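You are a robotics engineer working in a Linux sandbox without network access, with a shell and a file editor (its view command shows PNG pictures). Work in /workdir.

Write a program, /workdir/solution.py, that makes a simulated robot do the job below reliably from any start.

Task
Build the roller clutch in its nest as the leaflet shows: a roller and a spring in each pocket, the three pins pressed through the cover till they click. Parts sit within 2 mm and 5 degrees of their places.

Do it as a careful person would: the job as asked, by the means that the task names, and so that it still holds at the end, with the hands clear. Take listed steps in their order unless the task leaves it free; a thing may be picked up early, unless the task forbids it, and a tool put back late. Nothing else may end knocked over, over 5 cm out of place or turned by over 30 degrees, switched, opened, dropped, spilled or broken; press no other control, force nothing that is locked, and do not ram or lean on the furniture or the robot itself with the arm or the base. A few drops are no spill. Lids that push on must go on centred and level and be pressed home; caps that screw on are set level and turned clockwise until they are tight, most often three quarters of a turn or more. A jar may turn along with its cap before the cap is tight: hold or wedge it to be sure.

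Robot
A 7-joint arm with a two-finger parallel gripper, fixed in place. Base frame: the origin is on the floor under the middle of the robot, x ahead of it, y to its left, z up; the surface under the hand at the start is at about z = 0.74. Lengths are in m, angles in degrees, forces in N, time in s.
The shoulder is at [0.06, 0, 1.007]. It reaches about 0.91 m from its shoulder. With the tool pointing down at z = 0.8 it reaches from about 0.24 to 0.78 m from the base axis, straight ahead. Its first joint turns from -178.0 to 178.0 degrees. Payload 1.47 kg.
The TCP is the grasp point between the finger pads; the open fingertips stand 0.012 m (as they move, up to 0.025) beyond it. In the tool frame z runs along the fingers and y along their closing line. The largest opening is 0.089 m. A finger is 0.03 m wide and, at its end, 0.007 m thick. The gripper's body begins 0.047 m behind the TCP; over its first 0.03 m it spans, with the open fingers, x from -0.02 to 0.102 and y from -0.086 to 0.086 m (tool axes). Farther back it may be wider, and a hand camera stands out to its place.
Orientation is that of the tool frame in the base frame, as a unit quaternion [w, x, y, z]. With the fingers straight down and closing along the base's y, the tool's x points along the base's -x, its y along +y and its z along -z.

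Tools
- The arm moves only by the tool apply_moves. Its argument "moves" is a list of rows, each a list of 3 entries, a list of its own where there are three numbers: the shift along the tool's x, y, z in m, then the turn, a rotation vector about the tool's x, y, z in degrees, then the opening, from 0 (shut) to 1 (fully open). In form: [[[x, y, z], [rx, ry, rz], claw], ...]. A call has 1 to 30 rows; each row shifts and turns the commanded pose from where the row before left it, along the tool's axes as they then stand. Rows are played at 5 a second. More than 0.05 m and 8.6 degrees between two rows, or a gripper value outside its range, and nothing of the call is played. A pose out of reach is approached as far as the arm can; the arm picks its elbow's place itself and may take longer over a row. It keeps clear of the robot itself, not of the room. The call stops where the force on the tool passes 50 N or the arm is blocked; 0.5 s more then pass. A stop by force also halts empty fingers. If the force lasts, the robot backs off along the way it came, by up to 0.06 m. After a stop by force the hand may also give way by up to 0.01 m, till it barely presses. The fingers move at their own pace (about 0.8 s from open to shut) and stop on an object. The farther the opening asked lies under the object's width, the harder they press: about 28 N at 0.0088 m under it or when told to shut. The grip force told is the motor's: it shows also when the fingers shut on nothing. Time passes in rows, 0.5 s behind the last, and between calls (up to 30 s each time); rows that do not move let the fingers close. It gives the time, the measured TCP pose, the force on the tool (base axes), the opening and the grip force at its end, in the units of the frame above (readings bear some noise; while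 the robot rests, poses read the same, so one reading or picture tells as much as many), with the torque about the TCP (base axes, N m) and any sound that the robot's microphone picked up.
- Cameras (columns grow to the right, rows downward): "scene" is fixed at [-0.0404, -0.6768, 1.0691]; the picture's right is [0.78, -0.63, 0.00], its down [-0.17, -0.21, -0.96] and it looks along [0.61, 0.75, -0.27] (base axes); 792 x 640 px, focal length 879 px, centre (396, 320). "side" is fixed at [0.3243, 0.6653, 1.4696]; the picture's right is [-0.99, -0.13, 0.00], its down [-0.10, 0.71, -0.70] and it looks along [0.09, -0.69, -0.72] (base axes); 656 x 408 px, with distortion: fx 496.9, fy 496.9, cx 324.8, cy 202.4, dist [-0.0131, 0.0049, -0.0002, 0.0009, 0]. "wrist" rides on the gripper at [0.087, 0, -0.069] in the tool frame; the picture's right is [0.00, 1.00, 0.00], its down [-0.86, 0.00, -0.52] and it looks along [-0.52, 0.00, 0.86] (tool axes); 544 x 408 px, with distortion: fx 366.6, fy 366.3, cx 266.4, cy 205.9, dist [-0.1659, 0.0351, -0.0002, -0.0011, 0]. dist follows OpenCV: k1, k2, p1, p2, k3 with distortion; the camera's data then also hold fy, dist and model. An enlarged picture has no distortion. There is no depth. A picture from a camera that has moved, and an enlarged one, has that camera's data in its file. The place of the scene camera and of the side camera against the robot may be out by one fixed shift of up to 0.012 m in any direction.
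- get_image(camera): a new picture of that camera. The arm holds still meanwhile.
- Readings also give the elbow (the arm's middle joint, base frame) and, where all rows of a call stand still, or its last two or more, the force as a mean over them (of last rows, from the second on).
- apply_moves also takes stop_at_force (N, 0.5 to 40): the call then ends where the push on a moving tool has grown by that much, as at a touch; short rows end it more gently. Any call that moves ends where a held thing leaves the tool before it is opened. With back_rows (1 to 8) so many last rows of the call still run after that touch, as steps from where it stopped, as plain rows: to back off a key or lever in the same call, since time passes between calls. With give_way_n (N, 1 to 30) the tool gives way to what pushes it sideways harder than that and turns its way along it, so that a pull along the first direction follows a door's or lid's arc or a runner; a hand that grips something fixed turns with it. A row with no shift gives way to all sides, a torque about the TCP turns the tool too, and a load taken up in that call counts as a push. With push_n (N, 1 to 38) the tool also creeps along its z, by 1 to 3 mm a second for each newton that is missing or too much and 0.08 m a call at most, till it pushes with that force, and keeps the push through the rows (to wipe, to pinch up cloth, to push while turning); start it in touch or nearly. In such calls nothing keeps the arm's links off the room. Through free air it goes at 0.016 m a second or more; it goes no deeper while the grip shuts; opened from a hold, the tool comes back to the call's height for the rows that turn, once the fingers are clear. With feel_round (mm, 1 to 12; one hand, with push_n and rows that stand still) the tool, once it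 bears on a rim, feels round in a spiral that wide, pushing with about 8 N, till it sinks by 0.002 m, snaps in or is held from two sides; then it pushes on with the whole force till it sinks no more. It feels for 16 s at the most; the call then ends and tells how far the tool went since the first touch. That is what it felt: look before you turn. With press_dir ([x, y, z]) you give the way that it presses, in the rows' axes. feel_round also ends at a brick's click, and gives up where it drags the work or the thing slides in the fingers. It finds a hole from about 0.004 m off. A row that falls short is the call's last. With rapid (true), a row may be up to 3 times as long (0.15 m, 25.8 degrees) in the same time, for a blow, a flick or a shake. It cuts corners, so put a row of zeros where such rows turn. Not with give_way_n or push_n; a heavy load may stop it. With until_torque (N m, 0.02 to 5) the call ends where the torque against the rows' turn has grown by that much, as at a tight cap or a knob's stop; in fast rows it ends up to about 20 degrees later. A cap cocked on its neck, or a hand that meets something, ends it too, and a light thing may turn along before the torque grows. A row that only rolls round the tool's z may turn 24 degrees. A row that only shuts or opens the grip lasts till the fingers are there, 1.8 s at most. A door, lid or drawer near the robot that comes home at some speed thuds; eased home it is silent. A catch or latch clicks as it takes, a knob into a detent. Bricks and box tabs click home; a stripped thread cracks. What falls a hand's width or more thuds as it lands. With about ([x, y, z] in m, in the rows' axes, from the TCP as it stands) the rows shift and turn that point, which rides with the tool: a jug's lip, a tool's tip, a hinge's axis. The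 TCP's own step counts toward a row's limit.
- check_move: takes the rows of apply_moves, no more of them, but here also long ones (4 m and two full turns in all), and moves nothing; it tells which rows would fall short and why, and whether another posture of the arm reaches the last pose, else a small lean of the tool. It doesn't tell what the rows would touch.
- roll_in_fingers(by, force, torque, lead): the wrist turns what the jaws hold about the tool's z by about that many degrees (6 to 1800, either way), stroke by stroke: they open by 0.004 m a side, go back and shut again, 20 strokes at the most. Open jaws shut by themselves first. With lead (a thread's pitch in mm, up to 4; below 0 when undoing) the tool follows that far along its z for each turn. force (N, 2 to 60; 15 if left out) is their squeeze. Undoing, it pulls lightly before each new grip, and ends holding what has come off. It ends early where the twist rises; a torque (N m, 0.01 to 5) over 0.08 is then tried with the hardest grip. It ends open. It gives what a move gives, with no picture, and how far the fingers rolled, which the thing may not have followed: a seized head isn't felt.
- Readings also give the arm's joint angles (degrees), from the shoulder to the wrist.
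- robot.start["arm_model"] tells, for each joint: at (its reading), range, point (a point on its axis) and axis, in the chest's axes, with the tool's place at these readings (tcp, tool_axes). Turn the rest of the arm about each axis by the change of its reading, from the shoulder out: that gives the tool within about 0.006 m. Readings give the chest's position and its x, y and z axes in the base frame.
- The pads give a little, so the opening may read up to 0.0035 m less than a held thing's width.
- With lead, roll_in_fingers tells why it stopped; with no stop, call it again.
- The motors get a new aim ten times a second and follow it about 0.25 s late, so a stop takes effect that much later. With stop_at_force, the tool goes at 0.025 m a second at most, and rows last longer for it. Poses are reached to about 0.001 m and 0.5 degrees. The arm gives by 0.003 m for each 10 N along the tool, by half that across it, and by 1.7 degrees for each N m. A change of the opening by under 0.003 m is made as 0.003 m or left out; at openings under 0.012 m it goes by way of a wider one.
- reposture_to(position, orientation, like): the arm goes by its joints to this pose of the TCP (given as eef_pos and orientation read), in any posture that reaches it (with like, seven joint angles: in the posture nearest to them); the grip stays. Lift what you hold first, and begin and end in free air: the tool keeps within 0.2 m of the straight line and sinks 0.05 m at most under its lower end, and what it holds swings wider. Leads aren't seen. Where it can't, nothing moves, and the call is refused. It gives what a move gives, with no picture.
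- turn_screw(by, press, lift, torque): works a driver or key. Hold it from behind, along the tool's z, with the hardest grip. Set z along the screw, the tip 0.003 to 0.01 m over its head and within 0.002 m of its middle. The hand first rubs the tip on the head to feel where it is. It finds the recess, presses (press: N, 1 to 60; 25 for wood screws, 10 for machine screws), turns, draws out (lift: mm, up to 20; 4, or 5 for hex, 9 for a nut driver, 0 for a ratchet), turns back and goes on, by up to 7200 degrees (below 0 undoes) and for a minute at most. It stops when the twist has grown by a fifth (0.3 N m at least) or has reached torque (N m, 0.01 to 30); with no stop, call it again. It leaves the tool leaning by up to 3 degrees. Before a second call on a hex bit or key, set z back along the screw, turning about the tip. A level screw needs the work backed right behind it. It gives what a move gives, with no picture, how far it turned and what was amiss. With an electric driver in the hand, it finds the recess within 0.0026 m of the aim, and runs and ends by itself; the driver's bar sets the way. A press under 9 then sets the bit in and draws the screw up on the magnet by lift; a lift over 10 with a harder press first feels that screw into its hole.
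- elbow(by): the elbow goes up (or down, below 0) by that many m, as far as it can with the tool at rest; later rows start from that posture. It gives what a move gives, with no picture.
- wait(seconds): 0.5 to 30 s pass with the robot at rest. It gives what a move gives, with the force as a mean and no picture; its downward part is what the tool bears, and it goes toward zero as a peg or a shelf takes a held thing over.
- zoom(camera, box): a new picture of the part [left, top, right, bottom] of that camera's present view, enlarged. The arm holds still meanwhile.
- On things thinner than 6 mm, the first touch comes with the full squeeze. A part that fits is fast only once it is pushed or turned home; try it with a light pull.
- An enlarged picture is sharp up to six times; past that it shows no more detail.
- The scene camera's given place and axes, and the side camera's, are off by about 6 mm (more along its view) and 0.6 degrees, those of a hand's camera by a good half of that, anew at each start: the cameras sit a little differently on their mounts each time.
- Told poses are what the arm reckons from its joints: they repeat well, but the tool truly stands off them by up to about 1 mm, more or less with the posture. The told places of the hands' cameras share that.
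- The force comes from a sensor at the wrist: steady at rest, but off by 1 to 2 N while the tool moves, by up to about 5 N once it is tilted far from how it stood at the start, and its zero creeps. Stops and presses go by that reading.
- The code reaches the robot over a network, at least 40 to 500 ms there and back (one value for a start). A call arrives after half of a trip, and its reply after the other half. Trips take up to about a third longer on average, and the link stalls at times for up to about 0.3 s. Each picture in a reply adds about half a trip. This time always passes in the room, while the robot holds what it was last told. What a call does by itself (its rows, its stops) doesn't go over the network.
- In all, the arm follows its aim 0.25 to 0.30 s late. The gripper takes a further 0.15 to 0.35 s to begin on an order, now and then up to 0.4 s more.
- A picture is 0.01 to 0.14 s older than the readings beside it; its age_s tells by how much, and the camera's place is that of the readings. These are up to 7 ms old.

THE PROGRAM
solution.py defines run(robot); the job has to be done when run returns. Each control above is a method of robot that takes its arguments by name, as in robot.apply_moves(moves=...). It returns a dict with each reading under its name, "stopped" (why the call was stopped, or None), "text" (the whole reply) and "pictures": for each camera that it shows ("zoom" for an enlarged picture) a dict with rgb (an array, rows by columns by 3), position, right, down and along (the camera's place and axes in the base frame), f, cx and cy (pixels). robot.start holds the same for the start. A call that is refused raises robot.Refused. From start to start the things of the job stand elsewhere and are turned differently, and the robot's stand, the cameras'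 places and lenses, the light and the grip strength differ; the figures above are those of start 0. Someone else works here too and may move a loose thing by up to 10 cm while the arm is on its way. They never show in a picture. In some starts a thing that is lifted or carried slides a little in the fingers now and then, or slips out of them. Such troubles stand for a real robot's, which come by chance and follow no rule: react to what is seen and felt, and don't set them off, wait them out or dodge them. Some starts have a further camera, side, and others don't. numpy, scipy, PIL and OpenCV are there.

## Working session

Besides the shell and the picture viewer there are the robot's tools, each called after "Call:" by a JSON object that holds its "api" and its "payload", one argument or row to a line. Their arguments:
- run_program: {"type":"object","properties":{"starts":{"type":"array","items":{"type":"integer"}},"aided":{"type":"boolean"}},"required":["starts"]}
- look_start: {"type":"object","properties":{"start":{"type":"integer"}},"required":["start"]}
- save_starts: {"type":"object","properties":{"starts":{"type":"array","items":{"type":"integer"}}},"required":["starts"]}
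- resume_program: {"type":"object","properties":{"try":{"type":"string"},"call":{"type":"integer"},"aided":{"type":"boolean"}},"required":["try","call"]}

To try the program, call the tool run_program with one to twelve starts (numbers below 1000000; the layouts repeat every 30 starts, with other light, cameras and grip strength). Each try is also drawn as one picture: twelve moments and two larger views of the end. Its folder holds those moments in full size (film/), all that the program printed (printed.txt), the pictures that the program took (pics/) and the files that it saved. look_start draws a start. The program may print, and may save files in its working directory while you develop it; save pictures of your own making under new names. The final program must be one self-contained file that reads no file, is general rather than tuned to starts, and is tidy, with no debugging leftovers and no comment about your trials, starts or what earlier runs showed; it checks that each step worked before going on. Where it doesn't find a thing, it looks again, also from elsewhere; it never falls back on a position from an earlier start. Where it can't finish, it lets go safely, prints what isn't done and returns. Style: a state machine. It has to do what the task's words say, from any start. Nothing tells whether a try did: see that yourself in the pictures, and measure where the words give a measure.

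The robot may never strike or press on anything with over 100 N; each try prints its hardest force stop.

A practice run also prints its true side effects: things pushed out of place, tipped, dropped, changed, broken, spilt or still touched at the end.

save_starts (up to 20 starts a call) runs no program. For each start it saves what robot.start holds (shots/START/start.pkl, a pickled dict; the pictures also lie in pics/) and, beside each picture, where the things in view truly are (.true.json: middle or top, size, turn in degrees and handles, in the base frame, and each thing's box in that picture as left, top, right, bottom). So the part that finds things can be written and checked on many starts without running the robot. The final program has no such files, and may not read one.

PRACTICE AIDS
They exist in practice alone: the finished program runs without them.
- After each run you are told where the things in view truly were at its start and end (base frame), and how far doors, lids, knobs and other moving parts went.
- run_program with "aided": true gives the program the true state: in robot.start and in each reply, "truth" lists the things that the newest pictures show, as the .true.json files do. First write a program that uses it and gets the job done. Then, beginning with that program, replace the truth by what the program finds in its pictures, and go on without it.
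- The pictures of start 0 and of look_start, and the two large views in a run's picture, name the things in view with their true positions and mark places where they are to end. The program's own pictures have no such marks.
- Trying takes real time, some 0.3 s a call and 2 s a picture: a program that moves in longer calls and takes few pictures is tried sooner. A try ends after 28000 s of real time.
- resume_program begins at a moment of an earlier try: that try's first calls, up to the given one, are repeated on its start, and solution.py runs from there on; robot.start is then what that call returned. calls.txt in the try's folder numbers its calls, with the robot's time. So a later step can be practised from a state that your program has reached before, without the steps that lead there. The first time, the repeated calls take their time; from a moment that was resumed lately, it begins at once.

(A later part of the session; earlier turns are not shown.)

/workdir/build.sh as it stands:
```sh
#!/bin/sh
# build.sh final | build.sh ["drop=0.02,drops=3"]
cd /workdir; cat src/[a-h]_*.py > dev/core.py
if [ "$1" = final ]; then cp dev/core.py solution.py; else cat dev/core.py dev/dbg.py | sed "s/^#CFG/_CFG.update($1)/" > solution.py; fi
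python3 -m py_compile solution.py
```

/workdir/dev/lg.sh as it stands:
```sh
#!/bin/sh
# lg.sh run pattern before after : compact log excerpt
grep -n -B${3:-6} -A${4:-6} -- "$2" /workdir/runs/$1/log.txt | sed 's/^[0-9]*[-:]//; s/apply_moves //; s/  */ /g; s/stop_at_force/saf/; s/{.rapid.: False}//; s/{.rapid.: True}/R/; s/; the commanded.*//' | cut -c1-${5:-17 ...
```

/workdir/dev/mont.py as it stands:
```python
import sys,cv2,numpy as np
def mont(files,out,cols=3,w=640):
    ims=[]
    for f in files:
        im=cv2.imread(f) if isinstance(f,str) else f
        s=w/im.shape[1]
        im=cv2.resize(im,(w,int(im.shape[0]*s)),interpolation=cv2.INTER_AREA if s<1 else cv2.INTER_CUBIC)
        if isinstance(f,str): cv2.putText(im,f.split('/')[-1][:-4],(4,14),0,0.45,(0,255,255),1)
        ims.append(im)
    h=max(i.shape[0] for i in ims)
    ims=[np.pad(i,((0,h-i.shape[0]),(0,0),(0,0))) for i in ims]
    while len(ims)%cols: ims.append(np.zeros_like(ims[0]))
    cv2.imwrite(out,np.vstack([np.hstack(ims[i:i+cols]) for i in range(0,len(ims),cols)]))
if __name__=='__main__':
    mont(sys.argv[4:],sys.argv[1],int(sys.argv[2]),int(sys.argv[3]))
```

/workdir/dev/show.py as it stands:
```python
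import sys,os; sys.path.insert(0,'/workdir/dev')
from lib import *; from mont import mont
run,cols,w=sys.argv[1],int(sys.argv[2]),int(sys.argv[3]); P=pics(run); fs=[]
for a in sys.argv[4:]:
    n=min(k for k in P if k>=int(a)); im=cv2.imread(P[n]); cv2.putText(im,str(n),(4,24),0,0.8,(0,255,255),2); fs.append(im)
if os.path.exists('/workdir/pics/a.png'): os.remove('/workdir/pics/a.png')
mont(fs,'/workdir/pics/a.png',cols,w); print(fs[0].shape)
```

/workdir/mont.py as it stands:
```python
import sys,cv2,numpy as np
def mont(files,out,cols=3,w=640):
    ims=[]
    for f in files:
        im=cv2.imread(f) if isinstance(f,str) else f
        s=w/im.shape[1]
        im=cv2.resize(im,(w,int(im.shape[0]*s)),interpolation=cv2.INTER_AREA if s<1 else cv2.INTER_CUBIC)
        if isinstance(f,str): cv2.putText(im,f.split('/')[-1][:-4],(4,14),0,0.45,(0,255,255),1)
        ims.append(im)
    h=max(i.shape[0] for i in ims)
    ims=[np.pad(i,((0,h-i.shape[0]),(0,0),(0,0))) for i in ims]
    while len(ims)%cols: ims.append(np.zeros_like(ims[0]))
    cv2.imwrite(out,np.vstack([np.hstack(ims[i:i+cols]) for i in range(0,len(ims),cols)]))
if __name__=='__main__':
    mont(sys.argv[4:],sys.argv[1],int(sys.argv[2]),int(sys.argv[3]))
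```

Call:
{"api": "run_program", "payload": {
  "starts": [64,67,70,73,81,88,54,58],
  "aided": true
}}

```text
start 64: the program ran to its end; ended at 1879 s after 1248 calls; force stops 0; side effects: none; picture: runs/027_start64/film.png
truly, at the start (base frame, m): clutch roller middle [0.661, 0.273, 0.749], turned 1.0 degrees; accordion spring middle [0.676, 0.373, 0.749], turned 168.0 degrees; clutch roller middle [0.393, 0.366, 0.749], turned 83.0 degrees; accordion spring middle [0.459, 0.352, 0.749], turned 157.0 degrees; clutch roller middle [0.719, 0.223, 0.749], turned 40.0 degrees; accordion spring middle [0.425, 0.253, 0.749], turned 46.0 degrees; clutch roller middle [0.433, 0.017, 0.749], turned 105.0 degrees; accordion spring middle [0.679, 0.473, 0.749], turned -27.0 degrees; clutch roller middle [0.413, 0.084, 0.749], turned -149.0 degrees; accordion spring middle [0.495, 0.426, 0.749], turned 33.0 degrees; clutch roller middle [0.614, 0.482, 0.749], turned -52.0 degrees; accordion spring middle [0.648, 0.314, 0.749], turned 138.0 degrees; bronze thrust ring middle [0.754, -0.158, 0.744], turned 149.0 degrees; inner race middle [0.508, -0.228, 0.757], turned -127.0 degrees; clutch cover middle [0.621, 0.006, 0.748], turned -73.0 degrees; locking pin middle [0.549, -0.09, 0.752], turned -106.0 degrees
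truly, at the end (base frame, m): clutch roller middle [0.542, 0.185, 0.773], turned -51.0 degrees; accordion spring middle [0.547, 0.145, 0.773], turned -148.0 degrees; clutch roller middle [0.542, 0.155, 0.773], turned 69.0 degrees; accordion spring middle [0.579, 0.139, 0.773], turned -91.0 degrees; clutch roller middle [0.594, 0.155, 0.773], turned 22.0 degrees; accordion spring middle [0.589, 0.194, 0.773], turned 32.0 degrees; clutch roller middle [0.569, 0.199, 0.773], turned -160.0 degrees; accordion spring middle [0.557, 0.201, 0.773], turned -88.0 degrees; clutch roller middle [0.594, 0.185, 0.773], turned 60.0 degrees; accordion spring middle [0.536, 0.175, 0.773], turned -29.0 degrees; clutch roller middle [0.569, 0.139, 0.773], turned -32.0 degrees; accordion spring middle [0.6, 0.164, 0.773], turned 150.0 degrees; bronze thrust ring middle [0.568, 0.17, 0.76], turned -176.0 degrees; inner race middle [0.568, 0.17, 0.781], turned -80.0 degrees; clutch cover middle [0.568, 0.17, 0.793], turned -90.0 degrees; locking pin middle [0.584, 0.209, 0.787], turned -28.0 degrees
carry: the part slipped out of the fingers
carry: the part slipped out of the fingers
approach: the roller is not where it was seen
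pick: the fingers met something on their way down to the roller
carry: the part slipped out of the fingers
The clutch is built.

start 67: the program ran to its end; ended at 2413 s after 1300 calls; force stops 0; side effects: none; picture: runs/027_start67/film.png
truly, at the start (base frame, m): clutch roller middle [0.731, 0.231, 0.749], turned 139.0 degrees; accordion spring middle [0.64, 0.233, 0.749], turned -104.0 degrees; clutch roller middle [0.475, -0.119, 0.749], turned 55.0 degrees; accordion spring middle [0.452, 0.123, 0.749], turned 22.0 degrees; clutch roller middle [0.689, 0.282, 0.749], turned 39.0 degrees; accordion spring middle [0.489, 0.343, 0.749], turned -1.0 degrees; clutch roller middle [0.389, 0.184, 0.749], turned 109.0 degrees; accordion spring middle [0.662, 0.329, 0.749], turned 72.0 degrees; clutch roller middle [0.808, 0.311, 0.749], turned -82.0 degrees; accordion spring middle [0.437, 0.077, 0.749], turned 164.0 degrees; clutch roller middle [0.658, 0.204, 0.746], turned -107.0 degrees; accordion spring middle [0.588, 0.12, 0.749], turned 103.0 degrees; bronze thrust ring middle [0.695, 0.126, 0.744], turned -146.0 degrees; inner race middle [0.453, -0.193, 0.757], turned -125.0 degrees; clutch cover middle [0.645, -0.161, 0.748], turned -153.0 degrees; locking pin middle [0.415, -0.032, 0.752], turned -133.0 degrees
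truly, at the end (base frame, m): clutch roller middle [0.568, 0.05, 0.773], turned 33.0 degrees; accordion spring middle [0.6, 0.014, 0.773], turned 150.0 degrees; clutch roller middle [0.595, 0.035, 0.773], turned 171.0 degrees; accordion spring middle [0.547, -0.005, 0.773], turned 31.0 degrees; clutch roller middle [0.542, 0.004, 0.773], turned 52.0 degrees; accordion spring middle [0.557, 0.05, 0.773], turned -89.0 degrees; clutch roller middle [0.594, 0.005, 0.773], turned 52.0 degrees; accordion spring middle [0.536, 0.025, 0.773], turned 150.0 degrees; clutch roller middle [0.542, 0.035, 0.773], turned -173.0 degrees; accordion spring middle [0.579, -0.01, 0.773], turned -90.0 degrees; clutch roller middle [0.567, -0.01, 0.773], turned 170.0 degrees; accordion spring middle [0.589, 0.045, 0.773], turned 30.0 degrees; bronze thrust ring middle [0.568, 0.02, 0.76], turned 175.0 degrees; inner race middle [0.569, 0.02, 0.781], turned -93.0 degrees; clutch cover middle [0.568, 0.02, 0.793], turned -90.0 degrees; locking pin middle [0.594, -0.013, 0.786], turned -161.0 degrees
approach: the race is not where it was seen
set_down: the part slipped out of the fingers
carry: the part slipped out of the fingers
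carry: the part slipped out of the fingers
carry: the part slipped out of the fingers
carry: the part slipped out of the fingers
carry: the part slipped out of the fingers
The clutch is built.

start 70: the program ran to its end; ended at 1843 s after 1407 calls; force stops 0; side effects: none; picture: runs/027_start70/film.png
truly, at the start (base frame, m): clutch roller middle [0.48, 0.153, 0.749], turned -168.0 degrees; accordion spring middle [0.377, 0.29, 0.749], turned 101.0 degrees; clutch roller middle [0.716, 0.412, 0.749], turned 12.0 degrees; accordion spring middle [0.724, 0.294, 0.749], turned -54.0 degrees; clutch roller middle [0.677, 0.222, 0.749], turned 144.0 degrees; accordion spring middle [0.738, 0.469, 0.749], turned 92.0 degrees; clutch roller middle [0.3, 0.409, 0.749], turned 2.0 degrees; accordion spring middle [0.456, 0.333, 0.749], turned 167.0 degrees; clutch roller middle [0.417, 0.216, 0.749], turned 21.0 degrees; accordion spring middle [0.672, 0.314, 0.749], turned -154.0 degrees; clutch roller middle [0.411, 0.463, 0.749], turned -150.0 degrees; accordion spring middle [0.693, 0.375, 0.749], turned 127.0 degrees; bronze thrust ring middle [0.421, 0.078, 0.744], turned -106.0 degrees; inner race middle [0.818, 0.018, 0.757], turned 63.0 degrees; clutch cover middle [0.595, 0.078, 0.748], turned 5.0 degrees; locking pin middle [0.673, 0.066, 0.752], turned 94.0 degrees
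truly, at the end (base frame, m): clutch roller middle [0.542, 0.255, 0.773], turned -161.0 degrees; accordion spring middle [0.536, 0.276, 0.773], turned -31.0 degrees; clutch roller middle [0.542, 0.285, 0.773], turned -89.0 degrees; accordion spring middle [0.578, 0.239, 0.773], turned 90.0 degrees; clutch roller middle [0.593, 0.284, 0.773], turned 91.0 degrees; accordion spring middle [0.556, 0.3, 0.773], turned 89.0 degrees; clutch roller middle [0.568, 0.299, 0.773], turned 28.0 degrees; accordion spring middle [0.508, 0.251, 0.757], turned 40.0 degrees; clutch roller middle [0.594, 0.255, 0.773], turned 50.0 degrees; accordion spring middle [0.504, 0.308, 0.756], turned 144.0 degrees; clutch roller middle [0.567, 0.239, 0.773], turned -109.0 degrees; accordion spring middle [0.547, 0.245, 0.773], turned 30.0 degrees; bronze thrust ring middle [0.568, 0.27, 0.76], turned -88.0 degrees; inner race middle [0.568, 0.269, 0.781], turned -26.0 degrees; clutch cover middle [0.595, 0.078, 0.748], turned 5.0 degrees; locking pin middle [0.673, 0.066, 0.752], turned 94.0 degrees
insert: the race does not go into its place
carry: the part slipped out of the fingers
approach: the roller is not where it was seen
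carry: the part slipped out of the fingers
carry: the part slipped out of the fingers
carry: the part slipped out of the fingers
carry: the part slipped out of the fingers
No spring can be found and fetched.
Not done: spring, spring, cover, pin, pin, pin

start 73: the program ran to its end; ended at 1852 s after 1284 calls; force stops 0; side effects: none; picture: runs/027_start73/film.png
truly, at the start (base frame, m): clutch roller middle [0.502, 0.073, 0.749], turned 90.0 degrees; accordion spring middle [0.711, 0.443, 0.749], turned 9.0 degrees; clutch roller middle [0.78, 0.37, 0.749], turned 93.0 degrees; accordion spring middle [0.426, 0.391, 0.749], turned -51.0 degrees; clutch roller middle [0.477, 0.113, 0.749], turned -25.0 degrees; accordion spring middle [0.725, 0.185, 0.749], turned 43.0 degrees; clutch roller middle [0.655, 0.377, 0.746], turned 79.0 degrees; accordion spring middle [0.663, 0.316, 0.749], turned 12.0 degrees; clutch roller middle [0.625, 0.113, 0.749], turned -25.0 degrees; accordion spring middle [0.666, 0.139, 0.749], turned 33.0 degrees; clutch roller middle [0.605, 0.536, 0.749], turned 10.0 degrees; accordion spring middle [0.473, 0.333, 0.749], turned -115.0 degrees; bronze thrust ring middle [0.719, 0.302, 0.744], turned -71.0 degrees; inner race middle [0.725, -0.178, 0.757], turned 143.0 degrees; clutch cover middle [0.617, 0.007, 0.748], turned 164.0 degrees; locking pin middle [0.429, 0.036, 0.752], turned 174.0 degrees
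truly, at the end (base frame, m): clutch roller middle [0.568, 0.19, 0.773], turned 170.0 degrees; accordion spring middle [0.579, 0.189, 0.773], turned 92.0 degrees; clutch roller middle [0.594, 0.235, 0.773], turned 52.0 degrees; accordion spring middle [0.547, 0.194, 0.773], turned -150.0 degrees; clutch roller middle [0.594, 0.205, 0.773], turned -73.0 degrees; accordion spring middle [0.6, 0.214, 0.773], turned 151.0 degrees; clutch roller middle [0.542, 0.235, 0.773], turned 142.0 degrees; accordion spring middle [0.557, 0.25, 0.773], turned 91.0 degrees; clutch roller middle [0.542, 0.204, 0.773], turned -13.0 degrees; accordion spring middle [0.536, 0.225, 0.773], turned -30.0 degrees; clutch roller middle [0.568, 0.249, 0.773], turned 30.0 degrees; accordion spring middle [0.589, 0.245, 0.773], turned 30.0 degrees; bronze thrust ring middle [0.569, 0.22, 0.76], turned -109.0 degrees; inner race middle [0.568, 0.219, 0.781], turned -168.0 degrees; clutch cover middle [0.569, 0.22, 0.793], turned 150.0 degrees; locking pin middle [0.594, 0.187, 0.786], turned 111.0 degrees
pick: the fingers closed to 0.0 mm, not on the race
carry: the part slipped out of the fingers
carry: the part slipped out of the fingers
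carry: the part slipped out of the fingers
carry: the part slipped out of the fingers
carry: the part slipped out of the fingers
Not done: spring

start 81: the program ran to its end; ended at 1235 s after 945 calls; force stops 0; side effects: none; picture: runs/027_start81/film.png
truly, at the start (base frame, m): clutch roller middle [0.495, 0.061, 0.749], turned -14.0 degrees; accordion spring middle [0.679, 0.151, 0.749], turned 144.0 degrees; clutch roller middle [0.468, 0.144, 0.749], turned 45.0 degrees; accordion spring middle [0.414, 0.196, 0.749], turned 98.0 degrees; clutch roller middle [0.746, 0.206, 0.749], turned -2.0 degrees; accordion spring middle [0.742, 0.352, 0.749], turned 105.0 degrees; clutch roller middle [0.545, 0.489, 0.749], turned -179.0 degrees; accordion spring middle [0.481, 0.193, 0.749], turned -145.0 degrees; clutch roller middle [0.687, 0.343, 0.749], turned 160.0 degrees; accordion spring middle [0.49, 0.331, 0.749], turned -125.0 degrees; clutch roller middle [0.729, 0.293, 0.749], turned -29.0 degrees; accordion spring middle [0.527, 0.261, 0.744], turned 139.0 degrees; bronze thrust ring middle [0.402, 0.128, 0.744], turned -118.0 degrees; inner race middle [0.422, -0.136, 0.757], turned -89.0 degrees; clutch cover middle [0.697, 0.018, 0.748], turned 11.0 degrees; locking pin middle [0.579, 0.082, 0.752], turned -125.0 degrees
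truly, at the end (base frame, m): clutch roller middle [0.594, 0.186, 0.773], turned 12.0 degrees; accordion spring middle [0.536, 0.175, 0.773], turned 150.0 degrees; clutch roller middle [0.568, 0.139, 0.773], turned 110.0 degrees; accordion spring middle [0.599, 0.164, 0.773], turned -30.0 degrees; clutch roller middle [0.543, 0.185, 0.773], turned -108.0 degrees; accordion spring middle [0.579, 0.139, 0.773], turned 90.0 degrees; clutch roller middle [0.568, 0.201, 0.773], turned -31.0 degrees; accordion spring middle [0.547, 0.145, 0.773], turned -150.0 degrees; clutch roller middle [0.542, 0.155, 0.773], turned 161.0 degrees; accordion spring middle [0.557, 0.2, 0.773], turned -90.0 degrees; clutch roller middle [0.594, 0.155, 0.773], turned 74.0 degrees; accordion spring middle [0.589, 0.195, 0.773], turned -150.0 degrees; bronze thrust ring middle [0.568, 0.17, 0.76], turned -107.0 degrees; inner race middle [0.569, 0.17, 0.781], turned -50.0 degrees; clutch cover middle [0.568, 0.17, 0.793], turned 30.0 degrees; locking pin middle [0.594, 0.137, 0.786], turned 99.0 degrees
pick: the fingers closed to 0.0 mm, not on the ring
carry: the part slipped out of the fingers
pick: the fingers met something on their way down to the spring
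The clutch is built.

start 88: the program ran to its end; ended at 1685 s after 1125 calls; force stops 0; side effects: none; picture: runs/027_start88/film.png
truly, at the start (base frame, m): clutch roller middle [0.5, 0.189, 0.749], turned 16.0 degrees; accordion spring middle [0.385, 0.264, 0.749], turned 32.0 degrees; clutch roller middle [0.638, 0.014, 0.749], turned 69.0 degrees; accordion spring middle [0.415, 0.23, 0.749], turned 75.0 degrees; clutch roller middle [0.617, -0.072, 0.749], turned -64.0 degrees; accordion spring middle [0.422, 0.348, 0.749], turned -1.0 degrees; clutch roller middle [0.75, 0.365, 0.749], turned -49.0 degrees; accordion spring middle [0.726, 0.205, 0.749], turned -140.0 degrees; clutch roller middle [0.475, 0.34, 0.749], turned -170.0 degrees; accordion spring middle [0.783, 0.433, 0.749], turned -52.0 degrees; clutch roller middle [0.707, -0.001, 0.749], turned -54.0 degrees; accordion spring middle [0.546, 0.457, 0.749], turned 76.0 degrees; bronze thrust ring middle [0.738, -0.102, 0.744], turned 149.0 degrees; inner race middle [0.637, -0.319, 0.757], turned -27.0 degrees; clutch cover middle [0.781, -0.219, 0.748], turned 149.0 degrees; locking pin middle [0.609, -0.038, 0.752], turned -21.0 degrees
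truly, at the end (base frame, m): clutch roller middle [0.645, 0.105, 0.773], turned -30.0 degrees; accordion spring middle [0.586, 0.126, 0.773], turned -29.0 degrees; clutch roller middle [0.592, 0.134, 0.773], turned 38.0 degrees; accordion spring middle [0.639, 0.145, 0.773], turned 30.0 degrees; clutch roller middle [0.644, 0.135, 0.773], turned -11.0 degrees; accordion spring middle [0.597, 0.095, 0.773], turned -149.0 degrees; clutch roller middle [0.617, 0.149, 0.773], turned 0.0 degrees; accordion spring middle [0.65, 0.114, 0.773], turned 150.0 degrees; clutch roller middle [0.618, 0.09, 0.773], turned -120.0 degrees; accordion spring middle [0.607, 0.15, 0.773], turned -89.0 degrees; clutch roller middle [0.592, 0.105, 0.773], turned 97.0 degrees; accordion spring middle [0.629, 0.089, 0.773], turned 91.0 degrees; bronze thrust ring middle [0.618, 0.119, 0.76], turned 172.0 degrees; inner race middle [0.618, 0.119, 0.781], turned 15.0 degrees; clutch cover middle [0.618, 0.119, 0.793], turned 30.0 degrees; locking pin middle [0.576, 0.114, 0.787], turned -14.0 degrees
carry: the part slipped out of the fingers
carry: the part slipped out of the fingers
carry: the part slipped out of the fingers
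approach: the cover is not where it was seen
carry: the part slipped out of the fingers
press: the top of the pin is 13.2 mm off its height
The clutch is built.

start 54: the program ran to its end; ended at 1533 s after 1164 calls; force stops 0; side effects: none; picture: runs/027_start54/film.png
truly, at the start (base frame, m): clutch roller middle [0.731, 0.094, 0.749], turned 73.0 degrees; accordion spring middle [0.614, 0.104, 0.749], turned -53.0 degrees; clutch roller middle [0.633, -0.341, 0.749], turned 84.0 degrees; accordion spring middle [0.693, -0.341, 0.749], turned 94.0 degrees; clutch roller middle [0.519, 0.065, 0.749], turned -73.0 degrees; accordion spring middle [0.472, -0.153, 0.749], turned 37.0 degrees; clutch roller middle [0.41, 0.114, 0.749], turned 83.0 degrees; accordion spring middle [0.612, -0.13, 0.749], turned 119.0 degrees; clutch roller middle [0.719, -0.061, 0.749], turned 140.0 degrees; accordion spring middle [0.693, -0.157, 0.749], turned 95.0 degrees; clutch roller middle [0.711, -0.309, 0.749], turned 92.0 degrees; accordion spring middle [0.337, -0.045, 0.749], turned -42.0 degrees; bronze thrust ring middle [0.403, -0.327, 0.744], turned 28.0 degrees; inner race middle [0.444, -0.556, 0.757], turned 176.0 degrees; clutch cover middle [0.534, -0.392, 0.748], turned 79.0 degrees; locking pin middle [0.45, -0.5, 0.752], turned -8.0 degrees
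truly, at the end (base frame, m): clutch roller middle [0.568, -0.26, 0.773], turned 69.0 degrees; accordion spring middle [0.626, 0.116, 0.749], turned 44.0 degrees; clutch roller middle [0.541, -0.215, 0.773], turned 90.0 degrees; accordion spring middle [0.557, -0.2, 0.773], turned -90.0 degrees; clutch roller middle [0.568, -0.2, 0.773], turned 164.0 degrees; accordion spring middle [0.579, -0.261, 0.773], turned -88.0 degrees; clutch roller middle [0.593, -0.245, 0.773], turned 29.0 degrees; accordion spring middle [0.547, -0.255, 0.773], turned -149.0 degrees; clutch roller middle [0.541, -0.246, 0.773], turned -110.0 degrees; accordion spring middle [0.6, -0.236, 0.773], turned 149.0 degrees; clutch roller middle [0.594, -0.216, 0.773], turned 171.0 degrees; accordion spring middle [0.536, -0.224, 0.773], turned -28.0 degrees; bronze thrust ring middle [0.568, -0.23, 0.76], turned 45.0 degrees; inner race middle [0.567, -0.23, 0.781], turned -148.0 degrees; clutch cover middle [0.534, -0.392, 0.748], turned 79.0 degrees; locking pin middle [0.45, -0.5, 0.752], turned -8.0 degrees
carry: the part slipped out of the fingers
carry: the part slipped out of the fingers
pick: the fingers closed to 0.0 mm, not on the spring
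carry: the part slipped out of the fingers
approach: the spring is not where it was seen
No spring can be found and fetched.
Not done: spring, cover, pin, pin, pin

start 58: the program ran to its end; ended at 1868 s after 1440 calls; force stops 0; side effects: none; picture: runs/027_start58/film.png
truly, at the start (base frame, m): clutch roller middle [0.5, 0.189, 0.749], turned 16.0 degrees; accordion spring middle [0.385, 0.264, 0.749], turned 32.0 degrees; clutch roller middle [0.638, 0.014, 0.749], turned 69.0 degrees; accordion spring middle [0.415, 0.23, 0.749], turned 75.0 degrees; clutch roller middle [0.617, -0.072, 0.749], turned -64.0 degrees; accordion spring middle [0.422, 0.348, 0.749], turned -1.0 degrees; clutch roller middle [0.75, 0.365, 0.749], turned -49.0 degrees; accordion spring middle [0.726, 0.205, 0.749], turned -140.0 degrees; clutch roller middle [0.475, 0.34, 0.749], turned -170.0 degrees; accordion spring middle [0.783, 0.433, 0.749], turned -52.0 degrees; clutch roller middle [0.707, -0.001, 0.749], turned -54.0 degrees; accordion spring middle [0.546, 0.457, 0.749], turned 76.0 degrees; bronze thrust ring middle [0.738, -0.102, 0.744], turned 149.0 degrees; inner race middle [0.637, -0.319, 0.757], turned -27.0 degrees; clutch cover middle [0.781, -0.219, 0.748], turned 149.0 degrees; locking pin middle [0.609, -0.038, 0.752], turned -21.0 degrees
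truly, at the end (base frame, m): clutch roller middle [0.592, 0.135, 0.773], turned -28.0 degrees; accordion spring middle [0.597, 0.095, 0.773], turned 30.0 degrees; clutch roller middle [0.644, 0.105, 0.773], turned 38.0 degrees; accordion spring middle [0.629, 0.089, 0.773], turned 90.0 degrees; clutch roller middle [0.618, 0.089, 0.773], turned -6.0 degrees; accordion spring middle [0.586, 0.126, 0.773], turned -28.0 degrees; clutch roller middle [0.644, 0.135, 0.773], turned -77.0 degrees; accordion spring middle [0.607, 0.15, 0.773], turned -91.0 degrees; clutch roller middle [0.619, 0.149, 0.773], turned -119.0 degrees; accordion spring middle [0.639, 0.144, 0.773], turned 30.0 degrees; clutch roller middle [0.592, 0.104, 0.773], turned -33.0 degrees; accordion spring middle [0.65, 0.113, 0.773], turned -28.0 degrees; bronze thrust ring middle [0.618, 0.12, 0.76], turned 172.0 degrees; inner race middle [0.619, 0.12, 0.781], turned 19.0 degrees; clutch cover middle [0.619, 0.119, 0.793], turned 150.0 degrees; locking pin middle [0.634, 0.159, 0.786], turned 47.0 degrees
set_down: the part slipped out of the fingers
carry: the part slipped out of the fingers
set_down: the part slipped out of the fingers
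carry: the part slipped out of the fingers
carry: the part slipped out of the fingers
pick: the fingers met something on their way down to the pin
No pin can be found and fetched.
Not done: pin
```

```bash
cd /workdir; ./build.sh final; python3 dev/sum.py 027
```

```text
== 027_start54 cpu 269 MB 363 done 13 clock 1532.8
  
  !roller2#119 carry the part slipped* [stray roller [ 592.7 -244.9 42.3] y-35 t92 s0.38] 
  !roller2#201 carry the part slipped* [stray roller [ 592.6 -244.8 41.9] y-37 t92 s0.32] [shift roller7 p10] [shift spring8 p10] [shift spring9 p-10] [shift spring12 p0] 
  !spring12#512 pick the fingers closed to 0.0 mm, not on the spring [MISSED spring [626 116 9 ] r351 y44 0 t0] 
  !spring12#603 carry the part slipped* [MISSED spring [626 116 9 ] r351 y44 0 t0] [shift spring12 p50] [erect spring12 p63] [nudge spring12] [unseen spring13#734] 
  !spring13#734 approach the spring is not where it was seen [MISSED spring [626 116 9 ] r351 y44 0 t0] x5 [stray spring [ 599.5 -236.1 53.3] y158 t0 s0.32] [MISSED spring [626 116 9 ] r351 y44 0 t0] x2 
  t -0.1 0.2 0.4 0.1 -0.4 -0.4 | yaw 0.2(-0) 1.7(2) 1.2(1) 2.2(2) -1.0(-1) | snaps 0
== 027_start58 cpu 288 MB 373 done 17 clock 1867.7
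  [shift roller7 p20] 
  !roller7#216 set_down the part slipped 
  !spring10#367 carry the part slipped* [stray spring [580.5 103.6 48.6] y-122 t88 s0.63] [erect spring10 p63] [shift spring11 p37] 
  !spring11#482 set_down the part slipped [stray spring [586.4 125.9 53.3] y151 t0 s0.35] [shift spring12 p0] [shift spring13 p0] [erect spring13 p63] [shift cover14 p20] 
  !pin15#727 carry the part slipped* x2 [unseen pin16#904] [shift pin16 p-20] 
  !pin16#912 pick the fingers met something on their way down to the pin [shift pin16 p30] [slid pin16#981 x-1.2 z-8.9 r33 s0.18] [erect pin16 p54] [unseen pin17#1236] x6 
  t -0.5 -0.5 0.2 -0.1 0.1 -0. | yaw -1.1(-1) 2.3(2) -0.0(0) -0.1(0) 1.8(2) -0.1(0) -0.2(-38) | snaps 2
== 027_start64 cpu 237 MB 372 done 18 clock 1878.4
  
  !roller2#136 carry the part slipped* [stray roller [575.4 139.4 42.6] y179 t97 s0.32] 
  !roller4#257 carry the part slipped* [stray roller [575.6 138.2 42.5] y180 t97 s0.32] [shift roller5 p10] [unseen roller6#384] 
  !roller6#384 approach the roller is not where it was seen [stray roller [543.1 200.1 43. ] y180 t95 s0.30] [shift roller6 p0] [erect roller6 p63] 
  !roller6#481 pick the fingers met something on their way down to the roller [stray roller [588.2 192.6 41.8] y-144 t92 s0.30] [unseen roller6#618] x2 [shift roller6 p0] [unseen roller6#641] [erect roller6 p63] [unseen roller7#727] x2 [shift roller7 p0] [erect roller7 p63] [shift spring8 p20] [nudge spring9] [stray spring [536.2 175.4 53.2] y149 t0 s0.36] [shift pin15 p-10] 
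  !pin15#1067 carry the part slipped [erect pin16 p-27] [unwind] 
  t -0.6 -0.5 -0.6 0.6 0.3 -0.2 | yaw 1.6(2) 0.6(1) 1.7(2) -0.9(-1) -0.6(-0) 2.4(2) 0.3(-38) | snaps 3
== 027_start67 cpu 339 MB 372 done 18 clock 2412.4
  [MISSED race [ 453 -193 17 ] r242 y-125 0 t0] [unseen race1#93] 
  !race1#93 approach the race is not where it was seen [shift roller3 p0] [erect roller3 p63] 
  !roller3#232 set_down the part slipped [stray roller [541.9 0.7 41.7] y-59 t100 s0.30] [MISSED roller [ 475 -119 9 ] r167 y55 0 t0] [shift roller3 p30] [slid roller3#307 x-3.0 z-1.0 r-11 s0.63 true[-0. -0.2 -1.4] t1] [unwind] [erect roller5 p63] 
  !roller7#483 carry the part slipped* [shift roller7 p20] [slid roller7#557 x-4.9 z-1.3 r-17 s0.52 true[-0.1 -0.1 -1. ] t0] 
  !roller7#573 carry the part slipped* [shift spring8 p0] 
  !spring9#705 carry the part slipped [MISSED spring [640 232 9 ] r224 y-104 0 t0] [shift spring9 p0] [erect spring9 p63] [slid spring9#800 x-0.5 z-0.1 r-4 s0.55 true[-0.7 -0.2 -0.5] t3] 
  !spring10#840 carry the part slipped* [stray spring [546.2 -1.4 47.4] y-153 t82 s0.31] [nudge spring11] [stray spring [579.5 -11. 52.2] y89 t0 s0.35] [spring13 0.,0. slant] [nudge spring13] 
  !pin17#1191 carry the part slipped 
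  t -0.8 -1. -0.8 -1.4 0. -1. | yaw -0.8(-1) -1.5(-2) -0.2(-1) -1.8(-2) -1.9(-2) -1.3(-2) -0.3(-39) | snaps 3
== 027_start70 cpu 355 MB 358 done 12 clock 1843.1
  [unseen race1#90] [shift race1 p20] [slid race1#97 x-4.7 z-1.7 r-18 s0.38 true[-3.6 0.5 6. ] t4] [unwind] [unseen race1#106] [slid race1#115 x3.3 z-0.1 r1 s0.39 true[-2.2 -0.4 5.3] t1] [race1 -0.,-1.6] 
  !race1#117 insert the race does not go into its place [slid race1#210 x-19.9 z-2.5 r-34 s0.62 true[-12.5 -0.4 0.2] t38] [shift roller3 p20] 
  !roller4#374 carry the part slipped* [stray roller [592.4 283.6 43.1] y26 t86 s0.42] [unseen roller4#434] [unseen roller6#465] 
  !roller6#465 approach the roller is not where it was seen [stray roller [592.4 283.7 42.8] y26 t86 s0.41] 
  !roller6#547 carry the part slipped* [stray roller [607.8 269.7 50.2] y-13 t90 s0.59] [shift roller6 p0] [erect roller6 p63] [shift spring8 p43] [nudge spring8] 
  !spring9#734 carry the part slipped* 
  !spring9#820 carry the part slipped 
  !spring10#913 carry the part slipped* [stray spring [536.4 275.8 53.4] y149 t0 s0.36] [MISSED spring [508 251 17 ] r63 y40 0 t90] [MISSED spring [504 308 16 ] r75 y144 0 t90] [shift spring10 p10] [shift spring11 p10] [spring11 0.,0. slant] [stray spring [546.3 249.6 47.4] y-154 t86 s0.34] [MISSED spring [508 251 17 ] r63 y40 0 t90] [MISSED spring [504 308 16 ] r75 y144 0 t90] [stray spring [536.4 275.9 53.9] y151 t0 s0.31] [MISSED spring [508 251 17 ] r63 y40 0 t90] [MISSED spring [504 308 16 ] r75 y144 0 t90] [stray spring [536.4 275.9 53.6] y150 t0 s0.32] [MISSED spring [508 251 17 ] r63 y40 0 t90] [MISSED spring [504 308 16 ] r75 y144 0 t90] [stray spring [53
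  t -0.2 -0.1 0. 0.2 0.2 -0.1 | yaw -1.0(-1) -0.6(-1) 0.5(0) -0.1(0) | snaps 0
== 027_start73 cpu 216 MB 362 done 18 clock 1852.3
  [shift ring0 p10] 
  !race1#112 pick the fingers closed to 0.0 mm, not on the race [shift roller2 p0] [erect roller2 p63] 
  !roller2#242 carry the part slipped [shift roller2 p20] [shift roller3 p30] [slid roller3#347 x-3.8 z-1.5 r-13 s0.60 true[-0.8 0.4 0.3] t0] 
  !roller3#364 carry the part slipped* x2 [shift roller7 p0] [erect roller7 p63] [shift spring8 p10] 
  !spring8#714 carry the part slipped* 
  !spring11#850 carry the part slipped* [stray spring [536.3 225.3 52.5] y148 t0 s0.34] [shift spring11 p30] [slid spring11#939 x-3.9 z-3.3 r-26 s0.52 true[-0.7 0.2 -0.8] t0] [unwind] [shift spring12 p0] [erect spring12 p63] [nudge spring13] x2 [nudge spring10] [nudge spring13] x2 
  t 0.5 0.1 0.4 -0.2 -0.1 0.2 | yaw 0.3(1) 0.3(0) 0.4(0) 1.9(2) 0.5(1) 11.6(0) 0.5(-38) | snaps 3
== 027_start81 cpu 134 MB 357 done 18 clock 1234.8
  
  !ring0#74 pick the fingers closed to 0.0 mm, not on the ring [shift roller5 p10] 
  !roller5#274 carry the part slipped* [stray roller [575.6 140.1 42. ] y180 t97 s0.31] [shift roller6 p-10] [unseen roller6#375] [erect roller6 p63] [shift spring11 p20] [shift spring12 p43] 
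  !spring12#536 pick the fingers met something on their way down to the spring [stray spring [537.3 177.2 54.8] y146 t0 s0.33] [nudge spring8] [nudge spring9] [shift spring13 p37] [slid spring13#677 x-2.8 z-3.5 r-7 s0.76 true[-2.8 -0.7 -3.4] t89] [unwind] [shift spring13 p0] [slid spring13#696 x-1.3 z0.9 r-30 s0.59 true[-1.2 0. 0.7] t90] [shift spring13 p0] [erect spring13 p63] [nudge spring13] [shift pin17 p0] [unseen pin17#889] [erect pin17 p-27] [unwind] 
  t -0.3 -0.7 -0.1 0.5 0.2 0.5 | yaw 0.0(0) 0.3(0) -0.0(0) 0.1(0) -0.0(0) 0.0(0) 0.1(-38) | snaps 3
== 027_start88 cpu 195 MB 369 done 18 clock 1685.2
  [shift roller2 p20] 
  !roller2#137 carry the part slipped* [stray roller [645.3 105.9 42.2] y60 t83 s0.31] 
  !roller4#258 carry the part slipped* [stray roller [573.1 116.1 50.9] y50 t90 s0.52] [erect roller4 p63] [shift spring8 p37] [slid spring8#428 x3.5 z1.9 r10 s0.57 true[ 1.8 -0.5 -0.6] t0] 
  !spring10#484 carry the part slipped* [stray spring [584.6 125.8 53.1] y138 t0m s0.33] [shift spring10 p0] [erect spring10 p63] [shift spring11 p0] [unseen cover14#712] 
  !cover14#712 approach the cover is not where it was seen [unwind] [shift cover14 p50] [unwind] 
  !pin15#825 carry the part slipped* [slid pin15#908 x1.5 z-6.5 r1 s0.26] [pin15 0.8,0.] [pin15 PROUD 13.2] 
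  !pin15#940 press the top of the pin is 13.2 mm off its height [shift pin17 p30] [slid pin17#1064 x0.9 z-6.2 r32 s0.19] [erect pin17 p54] 
  t 1. 0.3 -0.2 -0.5 0.6 0.2 | yaw 0.4(1) 1.0(1) 0.9(1) 0.9(1) -0.3(0) -0.2(0) 0.7(-37) | snaps 3
```

```bash
cd /workdir && sh dev/lg.sh 027_start54 "closed to 0.0" 30 1 200; python3 dev/show.py 027_start54 3 520 496 498 507 509
```

```text
 #490 t723.8 n30  p[ 579.4 -268.5 110. ] e[-0.2 -0.3 15.4] w8.6 F[0.8, 0.2, -0.4] J[11, 39, -48, 96, 33, 60, 42] 
 #491 t725.1 n3  p[ 579.7 -268.3 95. ] e[ 0.1 -0.1 0.4] w8.6 F[0.9, 0.6, -0.5] J[10, 40, -47, 96, 34, 58, 41] 
 housing [ 567.89 -229.81] yaw90.22 z-0.9 s0.67
 held exp[-7.41 0.01 38.59] dfoot[0.41 0.25 0.03] dmid[0.43 0.23 0.03] rot[-0.11 -0.16 0.62] s0.75 true[ 0.1 -0.3 -0.3] t1
insert #493 spring11
 #494 t727.1 n3  p[ 578.6 -267.9 84.6] e[-0.4 -0.1 -0.5] w8.6 F[0.8, 1.1, -0.7] J[10, 41, -46, 97, 34, 57, 41] 
 #495 t730.7 n14 {'saf': 4} p[ 579.6 -267.6 70.1] e[0.6 0.1 0. ] w8.6 F[1.0, 0.5, -0.2] J[9, 42, -45, 97, 35, 55, 40] 
 #496 t732.1 n3 p[ 579.6 -267.6 70.2] e[0.6 0.1 0.1] w8.6 F[0.8, 0.3, -0.2] J[9, 42, -45, 97, 35, 55, 40] 
 #497 t733.9 n3 p[ 579.6 -267.6 70.2] e[0.6 0.1 0.1] w9.4 F[0.8, 0.5, -0.3] J[9, 42, -45, 97, 35, 55, 40] 
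 #498 t735.7 n3 p[ 579.6 -267.6 70.2] e[0.6 0.1 0.1] w16.6 F[0.8, 0.5, -0.3] J[9, 42, -45, 97, 35, 55, 40] 
 #499 t736.8 n2  p[ 579.2 -267.3 91. ] e[ 0.1 0.4 -0.4] w16.6 F[1.1, 0.8, -0.4] J[10, 40, -46, 97, 33, 57, 41] 
 reached 31.5 offset [0. 0.] slant 0
check #499 spring11
 #500 t738.8 n6 R p[ 567.9 -170.5 111.1] e[ 0.3 -0.4 1. ] w26.3 F[1.1, 0.1, -0.6] J[45, 36, -63, 116, 19, 42, 64] 
 housing [ 568.14 -230.67] yaw90.07 z-0.1 s0.63
 seat spring11 1 d[0.3 0. 0. ] y2.4 s0.72 true[-0.4 -0.2 -0.5] y2 t0
 seat roller5 1 d[-0.7 0.2 -0. ] y0.0 s0.80 true[-1.1 -0.2 -0.5] y39 t0
approach #503 spring12
 #504 t741.4 elbow n0 {'by': 0.3} p[ 568.3 -170.2 111.3] e[0.6 0. 0.7] w26.3 F[1.3, 0.4, -0.6] J[12, 20, -26, 116, -14, 42, 87] 
 #505 t749.2 n20 R p[604.2 12.2 61.6] e[-0.8 0.4 -0.8] w26.3 F[1.0, 1.0, -0.2] J[-34, 33, 27, 109, 28, 47, -115] 
 #507 t751.8 n7 R p[608.8 56.4 63.2] e[-0.9 0. -0.8] w26.3 F[0.7, 1.1, -0.5] J[-31, 33, 29, 110, 29, 43, -112] 
 inspect spring [614.4 103.8 8.9] y128 t0 s0.80 foot -0.6 moved [-0.5 -0.3 -1.7] true[614. 104. 9.] y-53.0 t0
 #509 t757.3 n7 R p[627.9 11.8 64.3] e[ 0.2 -0.1 0.3] w26.3 F[0.4, 1.2, -0.3] J[-31, 42, 26, 93, 18, 60, -118] 
 #511 t759.8 n7 R p[620.9 56.3 63.7] e[-0.4 0. -0.3] w26.3 F[0.5, 1.2, -0.4] J[-29, 40, 28, 98, 19, 56, -116] 
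 inspect spring [614.2 103.7 9.1] y128 t0 s0.80 foot -0.4 moved [-0.2 -0. -0.4] true[614. 104. 9.] y-53.0 t0
 grasp shift [615.92 90.84 39.04] tw88 pitch0 c5.88 o23
pick #512 spring12
 #513 t765.4 n8 R p[615.2 91.3 88.6] e[-0.7 0.4 0.2] w23.0 F[0.7, 1.0, -0.3] J[-5, 27, 16, 104, -10, 48, -81] 
 #514 t771.3 n26 {'saf': 4} p[616.2 90.7 38.9] e[ 0.3 -0.2 -0.1] w23.0 F[1.0, 0.6, -0.6] J[-4, 33, 15, 105, -12, 42, -80] 
 #515 t773.1 n3 p[616.2 90.8 39. ] e[ 0.3 -0.1 0. ] w0.0 F[1.0, 0.7, -0.3] J[-4, 33, 15, 105, -12, 42, -80] 
!! pick Mishap('the fingers closed to 0.0 mm, not on the spring')
recover #515 spring12
(410, 544, 3)
```

```bash
cd /workdir && python3 dev/show.py 027_start54 2 700 506 508 510 512; cat dev/o2.py dev/e7.py; grep -n "survey #" runs/027_start54/log.txt
```

```text
(410, 544, 3)
import sys,os; sys.path.insert(0,'/workdir/dev')
from ortho import *
# o2.py z half run:k:x:y ...   ortho crop + height map
z,half=float(sys.argv[1]),float(sys.argv[2]); ims=[]
for a in sys.argv[3:]:
    run,k,x,y=a.split(':'); k,x,y=int(k),float(x),float(y); T,H,view,S=surveys(run)
    V=[view(n) for n in S[0]]; b=Bench(H,V); b.learn(V); b.settle(find_large_parts(V,b,['cover','race','ring'],[]))
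    if k: V=[view(n) for n in S[k]]; b.learn(V); b.settle([])
    im,G=ortho(V,z=z,res=half/190,y=(y-half,y+half),x=(x-half,x+half))
    h=b.heights[cell_of(G)]; hm=cv2.applyColorMap(np.uint8(np.clip(h*3.2,0,255)),cv2.COLORMAP_JET); hm[h==0]=0
    ims+=[im,cv2.addWeighted(im,.7,hm,.4,0)]
from mont import mont
mont(ims,'/workdir/pics/b.png',4,380)
import sys,time; sys.path.insert(0,'/workdir/dev')
from ortho import *
d=lambda p:f'{p.kind[:2]}({p.middle[0]:.0f},{p.middle[1]:.0f},{p.middle[2]:.0f})t{p.pose.tilt:.0f}:{p.score*100:.0f}'
ims=[]
for a in sys.argv[1:]:
    run,k=(a.split(':')+['0'])[:2]; s=int(run.split('start')[1]); T,H,view,S=surveys(run); t0=time.time()
    V=[view(n) for n in S[0]]; b=Bench(H,V); b.learn(V); k=int(k)
    if k: b.settle(find_large_parts(V,b,['cover','race','ring'],[])); V=[view(n) for n in S[k]]; b.learn(V)
    im,G=ortho(V,res=2,y=(H.p[1]-560,H.p[1]+480),x=(230,950))
    L=find_large_parts(V,b,['cover','race','ring'] if not k else ['cover'],[]); b.settle(L); t1=time.time(); P=L+find_small_parts(V,b,L)
    tr=truth(s); ok=lambda p:any(t[0]==p.kind and np.linalg.norm(t[1]-p.middle)<7 for t in tr)
    print(a,f'{t1-t0:.0f}+{time.time()-t1:.0f}s true:',*[f'{p.kind[:2]}{p.score*100:.0f}' for p in P if ok(p)],'\n   other:',*[d(p) for p in P if not ok(p) and p.score>0.22])
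    if not k: print('   missed',*[(t[0],t[1]) for t in tr if not any(t[0]==p.kind and np.linalg.norm(t[1]-p.middle)<7 for p in P)])
    h=b.heights[cell_of(G)]; hm=cv2.applyColorMap(np.uint8(np.clip(h*3.2,0,255)),cv2.COLORMAP_JET); hm[h==0]=0
    ims.append(cv2.addWeighted(im,.8,hm,.35,0))
from mont import mont
mont(ims,f'/workdir/pics/m_{sys.argv[1][-2:]}.png',2,ims[0].shape[1])
18:survey #22 ring0
122:survey #130 roller2
173:survey #212 roller2
534:survey #531 spring12
593:survey #620 spring12
717:survey #754 spring13
745:survey #818 spring13
769:survey #870 spring13
796:survey #931 spring13
820:survey #983 spring13
848:survey #1047 spring13
872:survey #1099 spring13
```

View /workdir/pics/a.png

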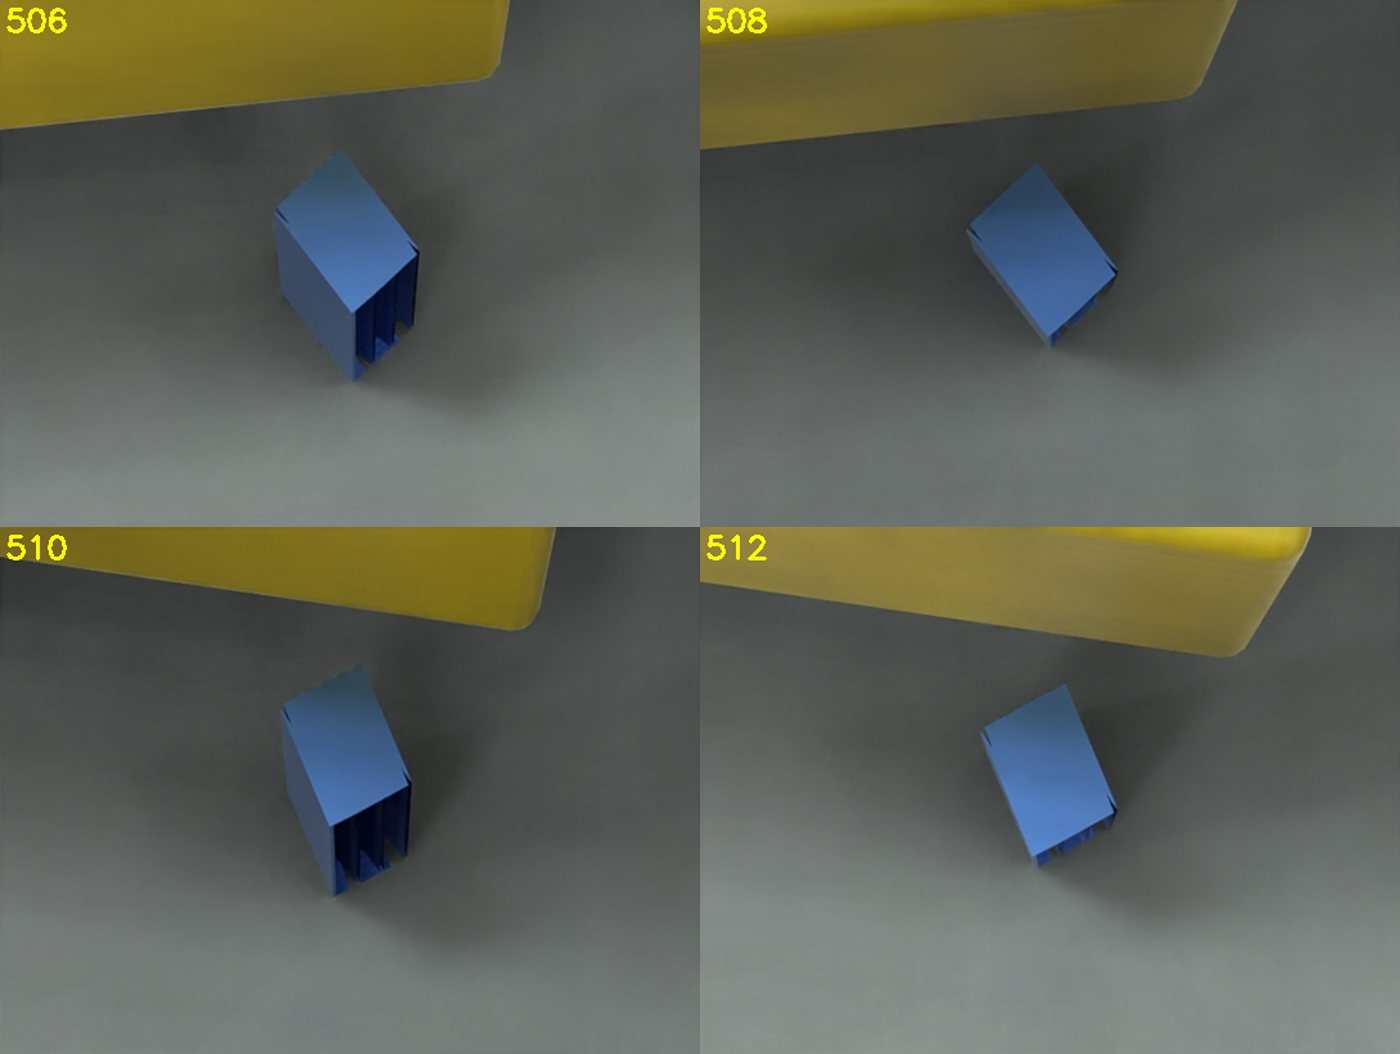

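```bash
cd /workdir && python3 dev/o2.py 10 70 027_start54:0:620:110 027_start54:3:620:110 027_start54:5:620:110 027_start54:6:620:110 && echo ok
```

```text
ok
```

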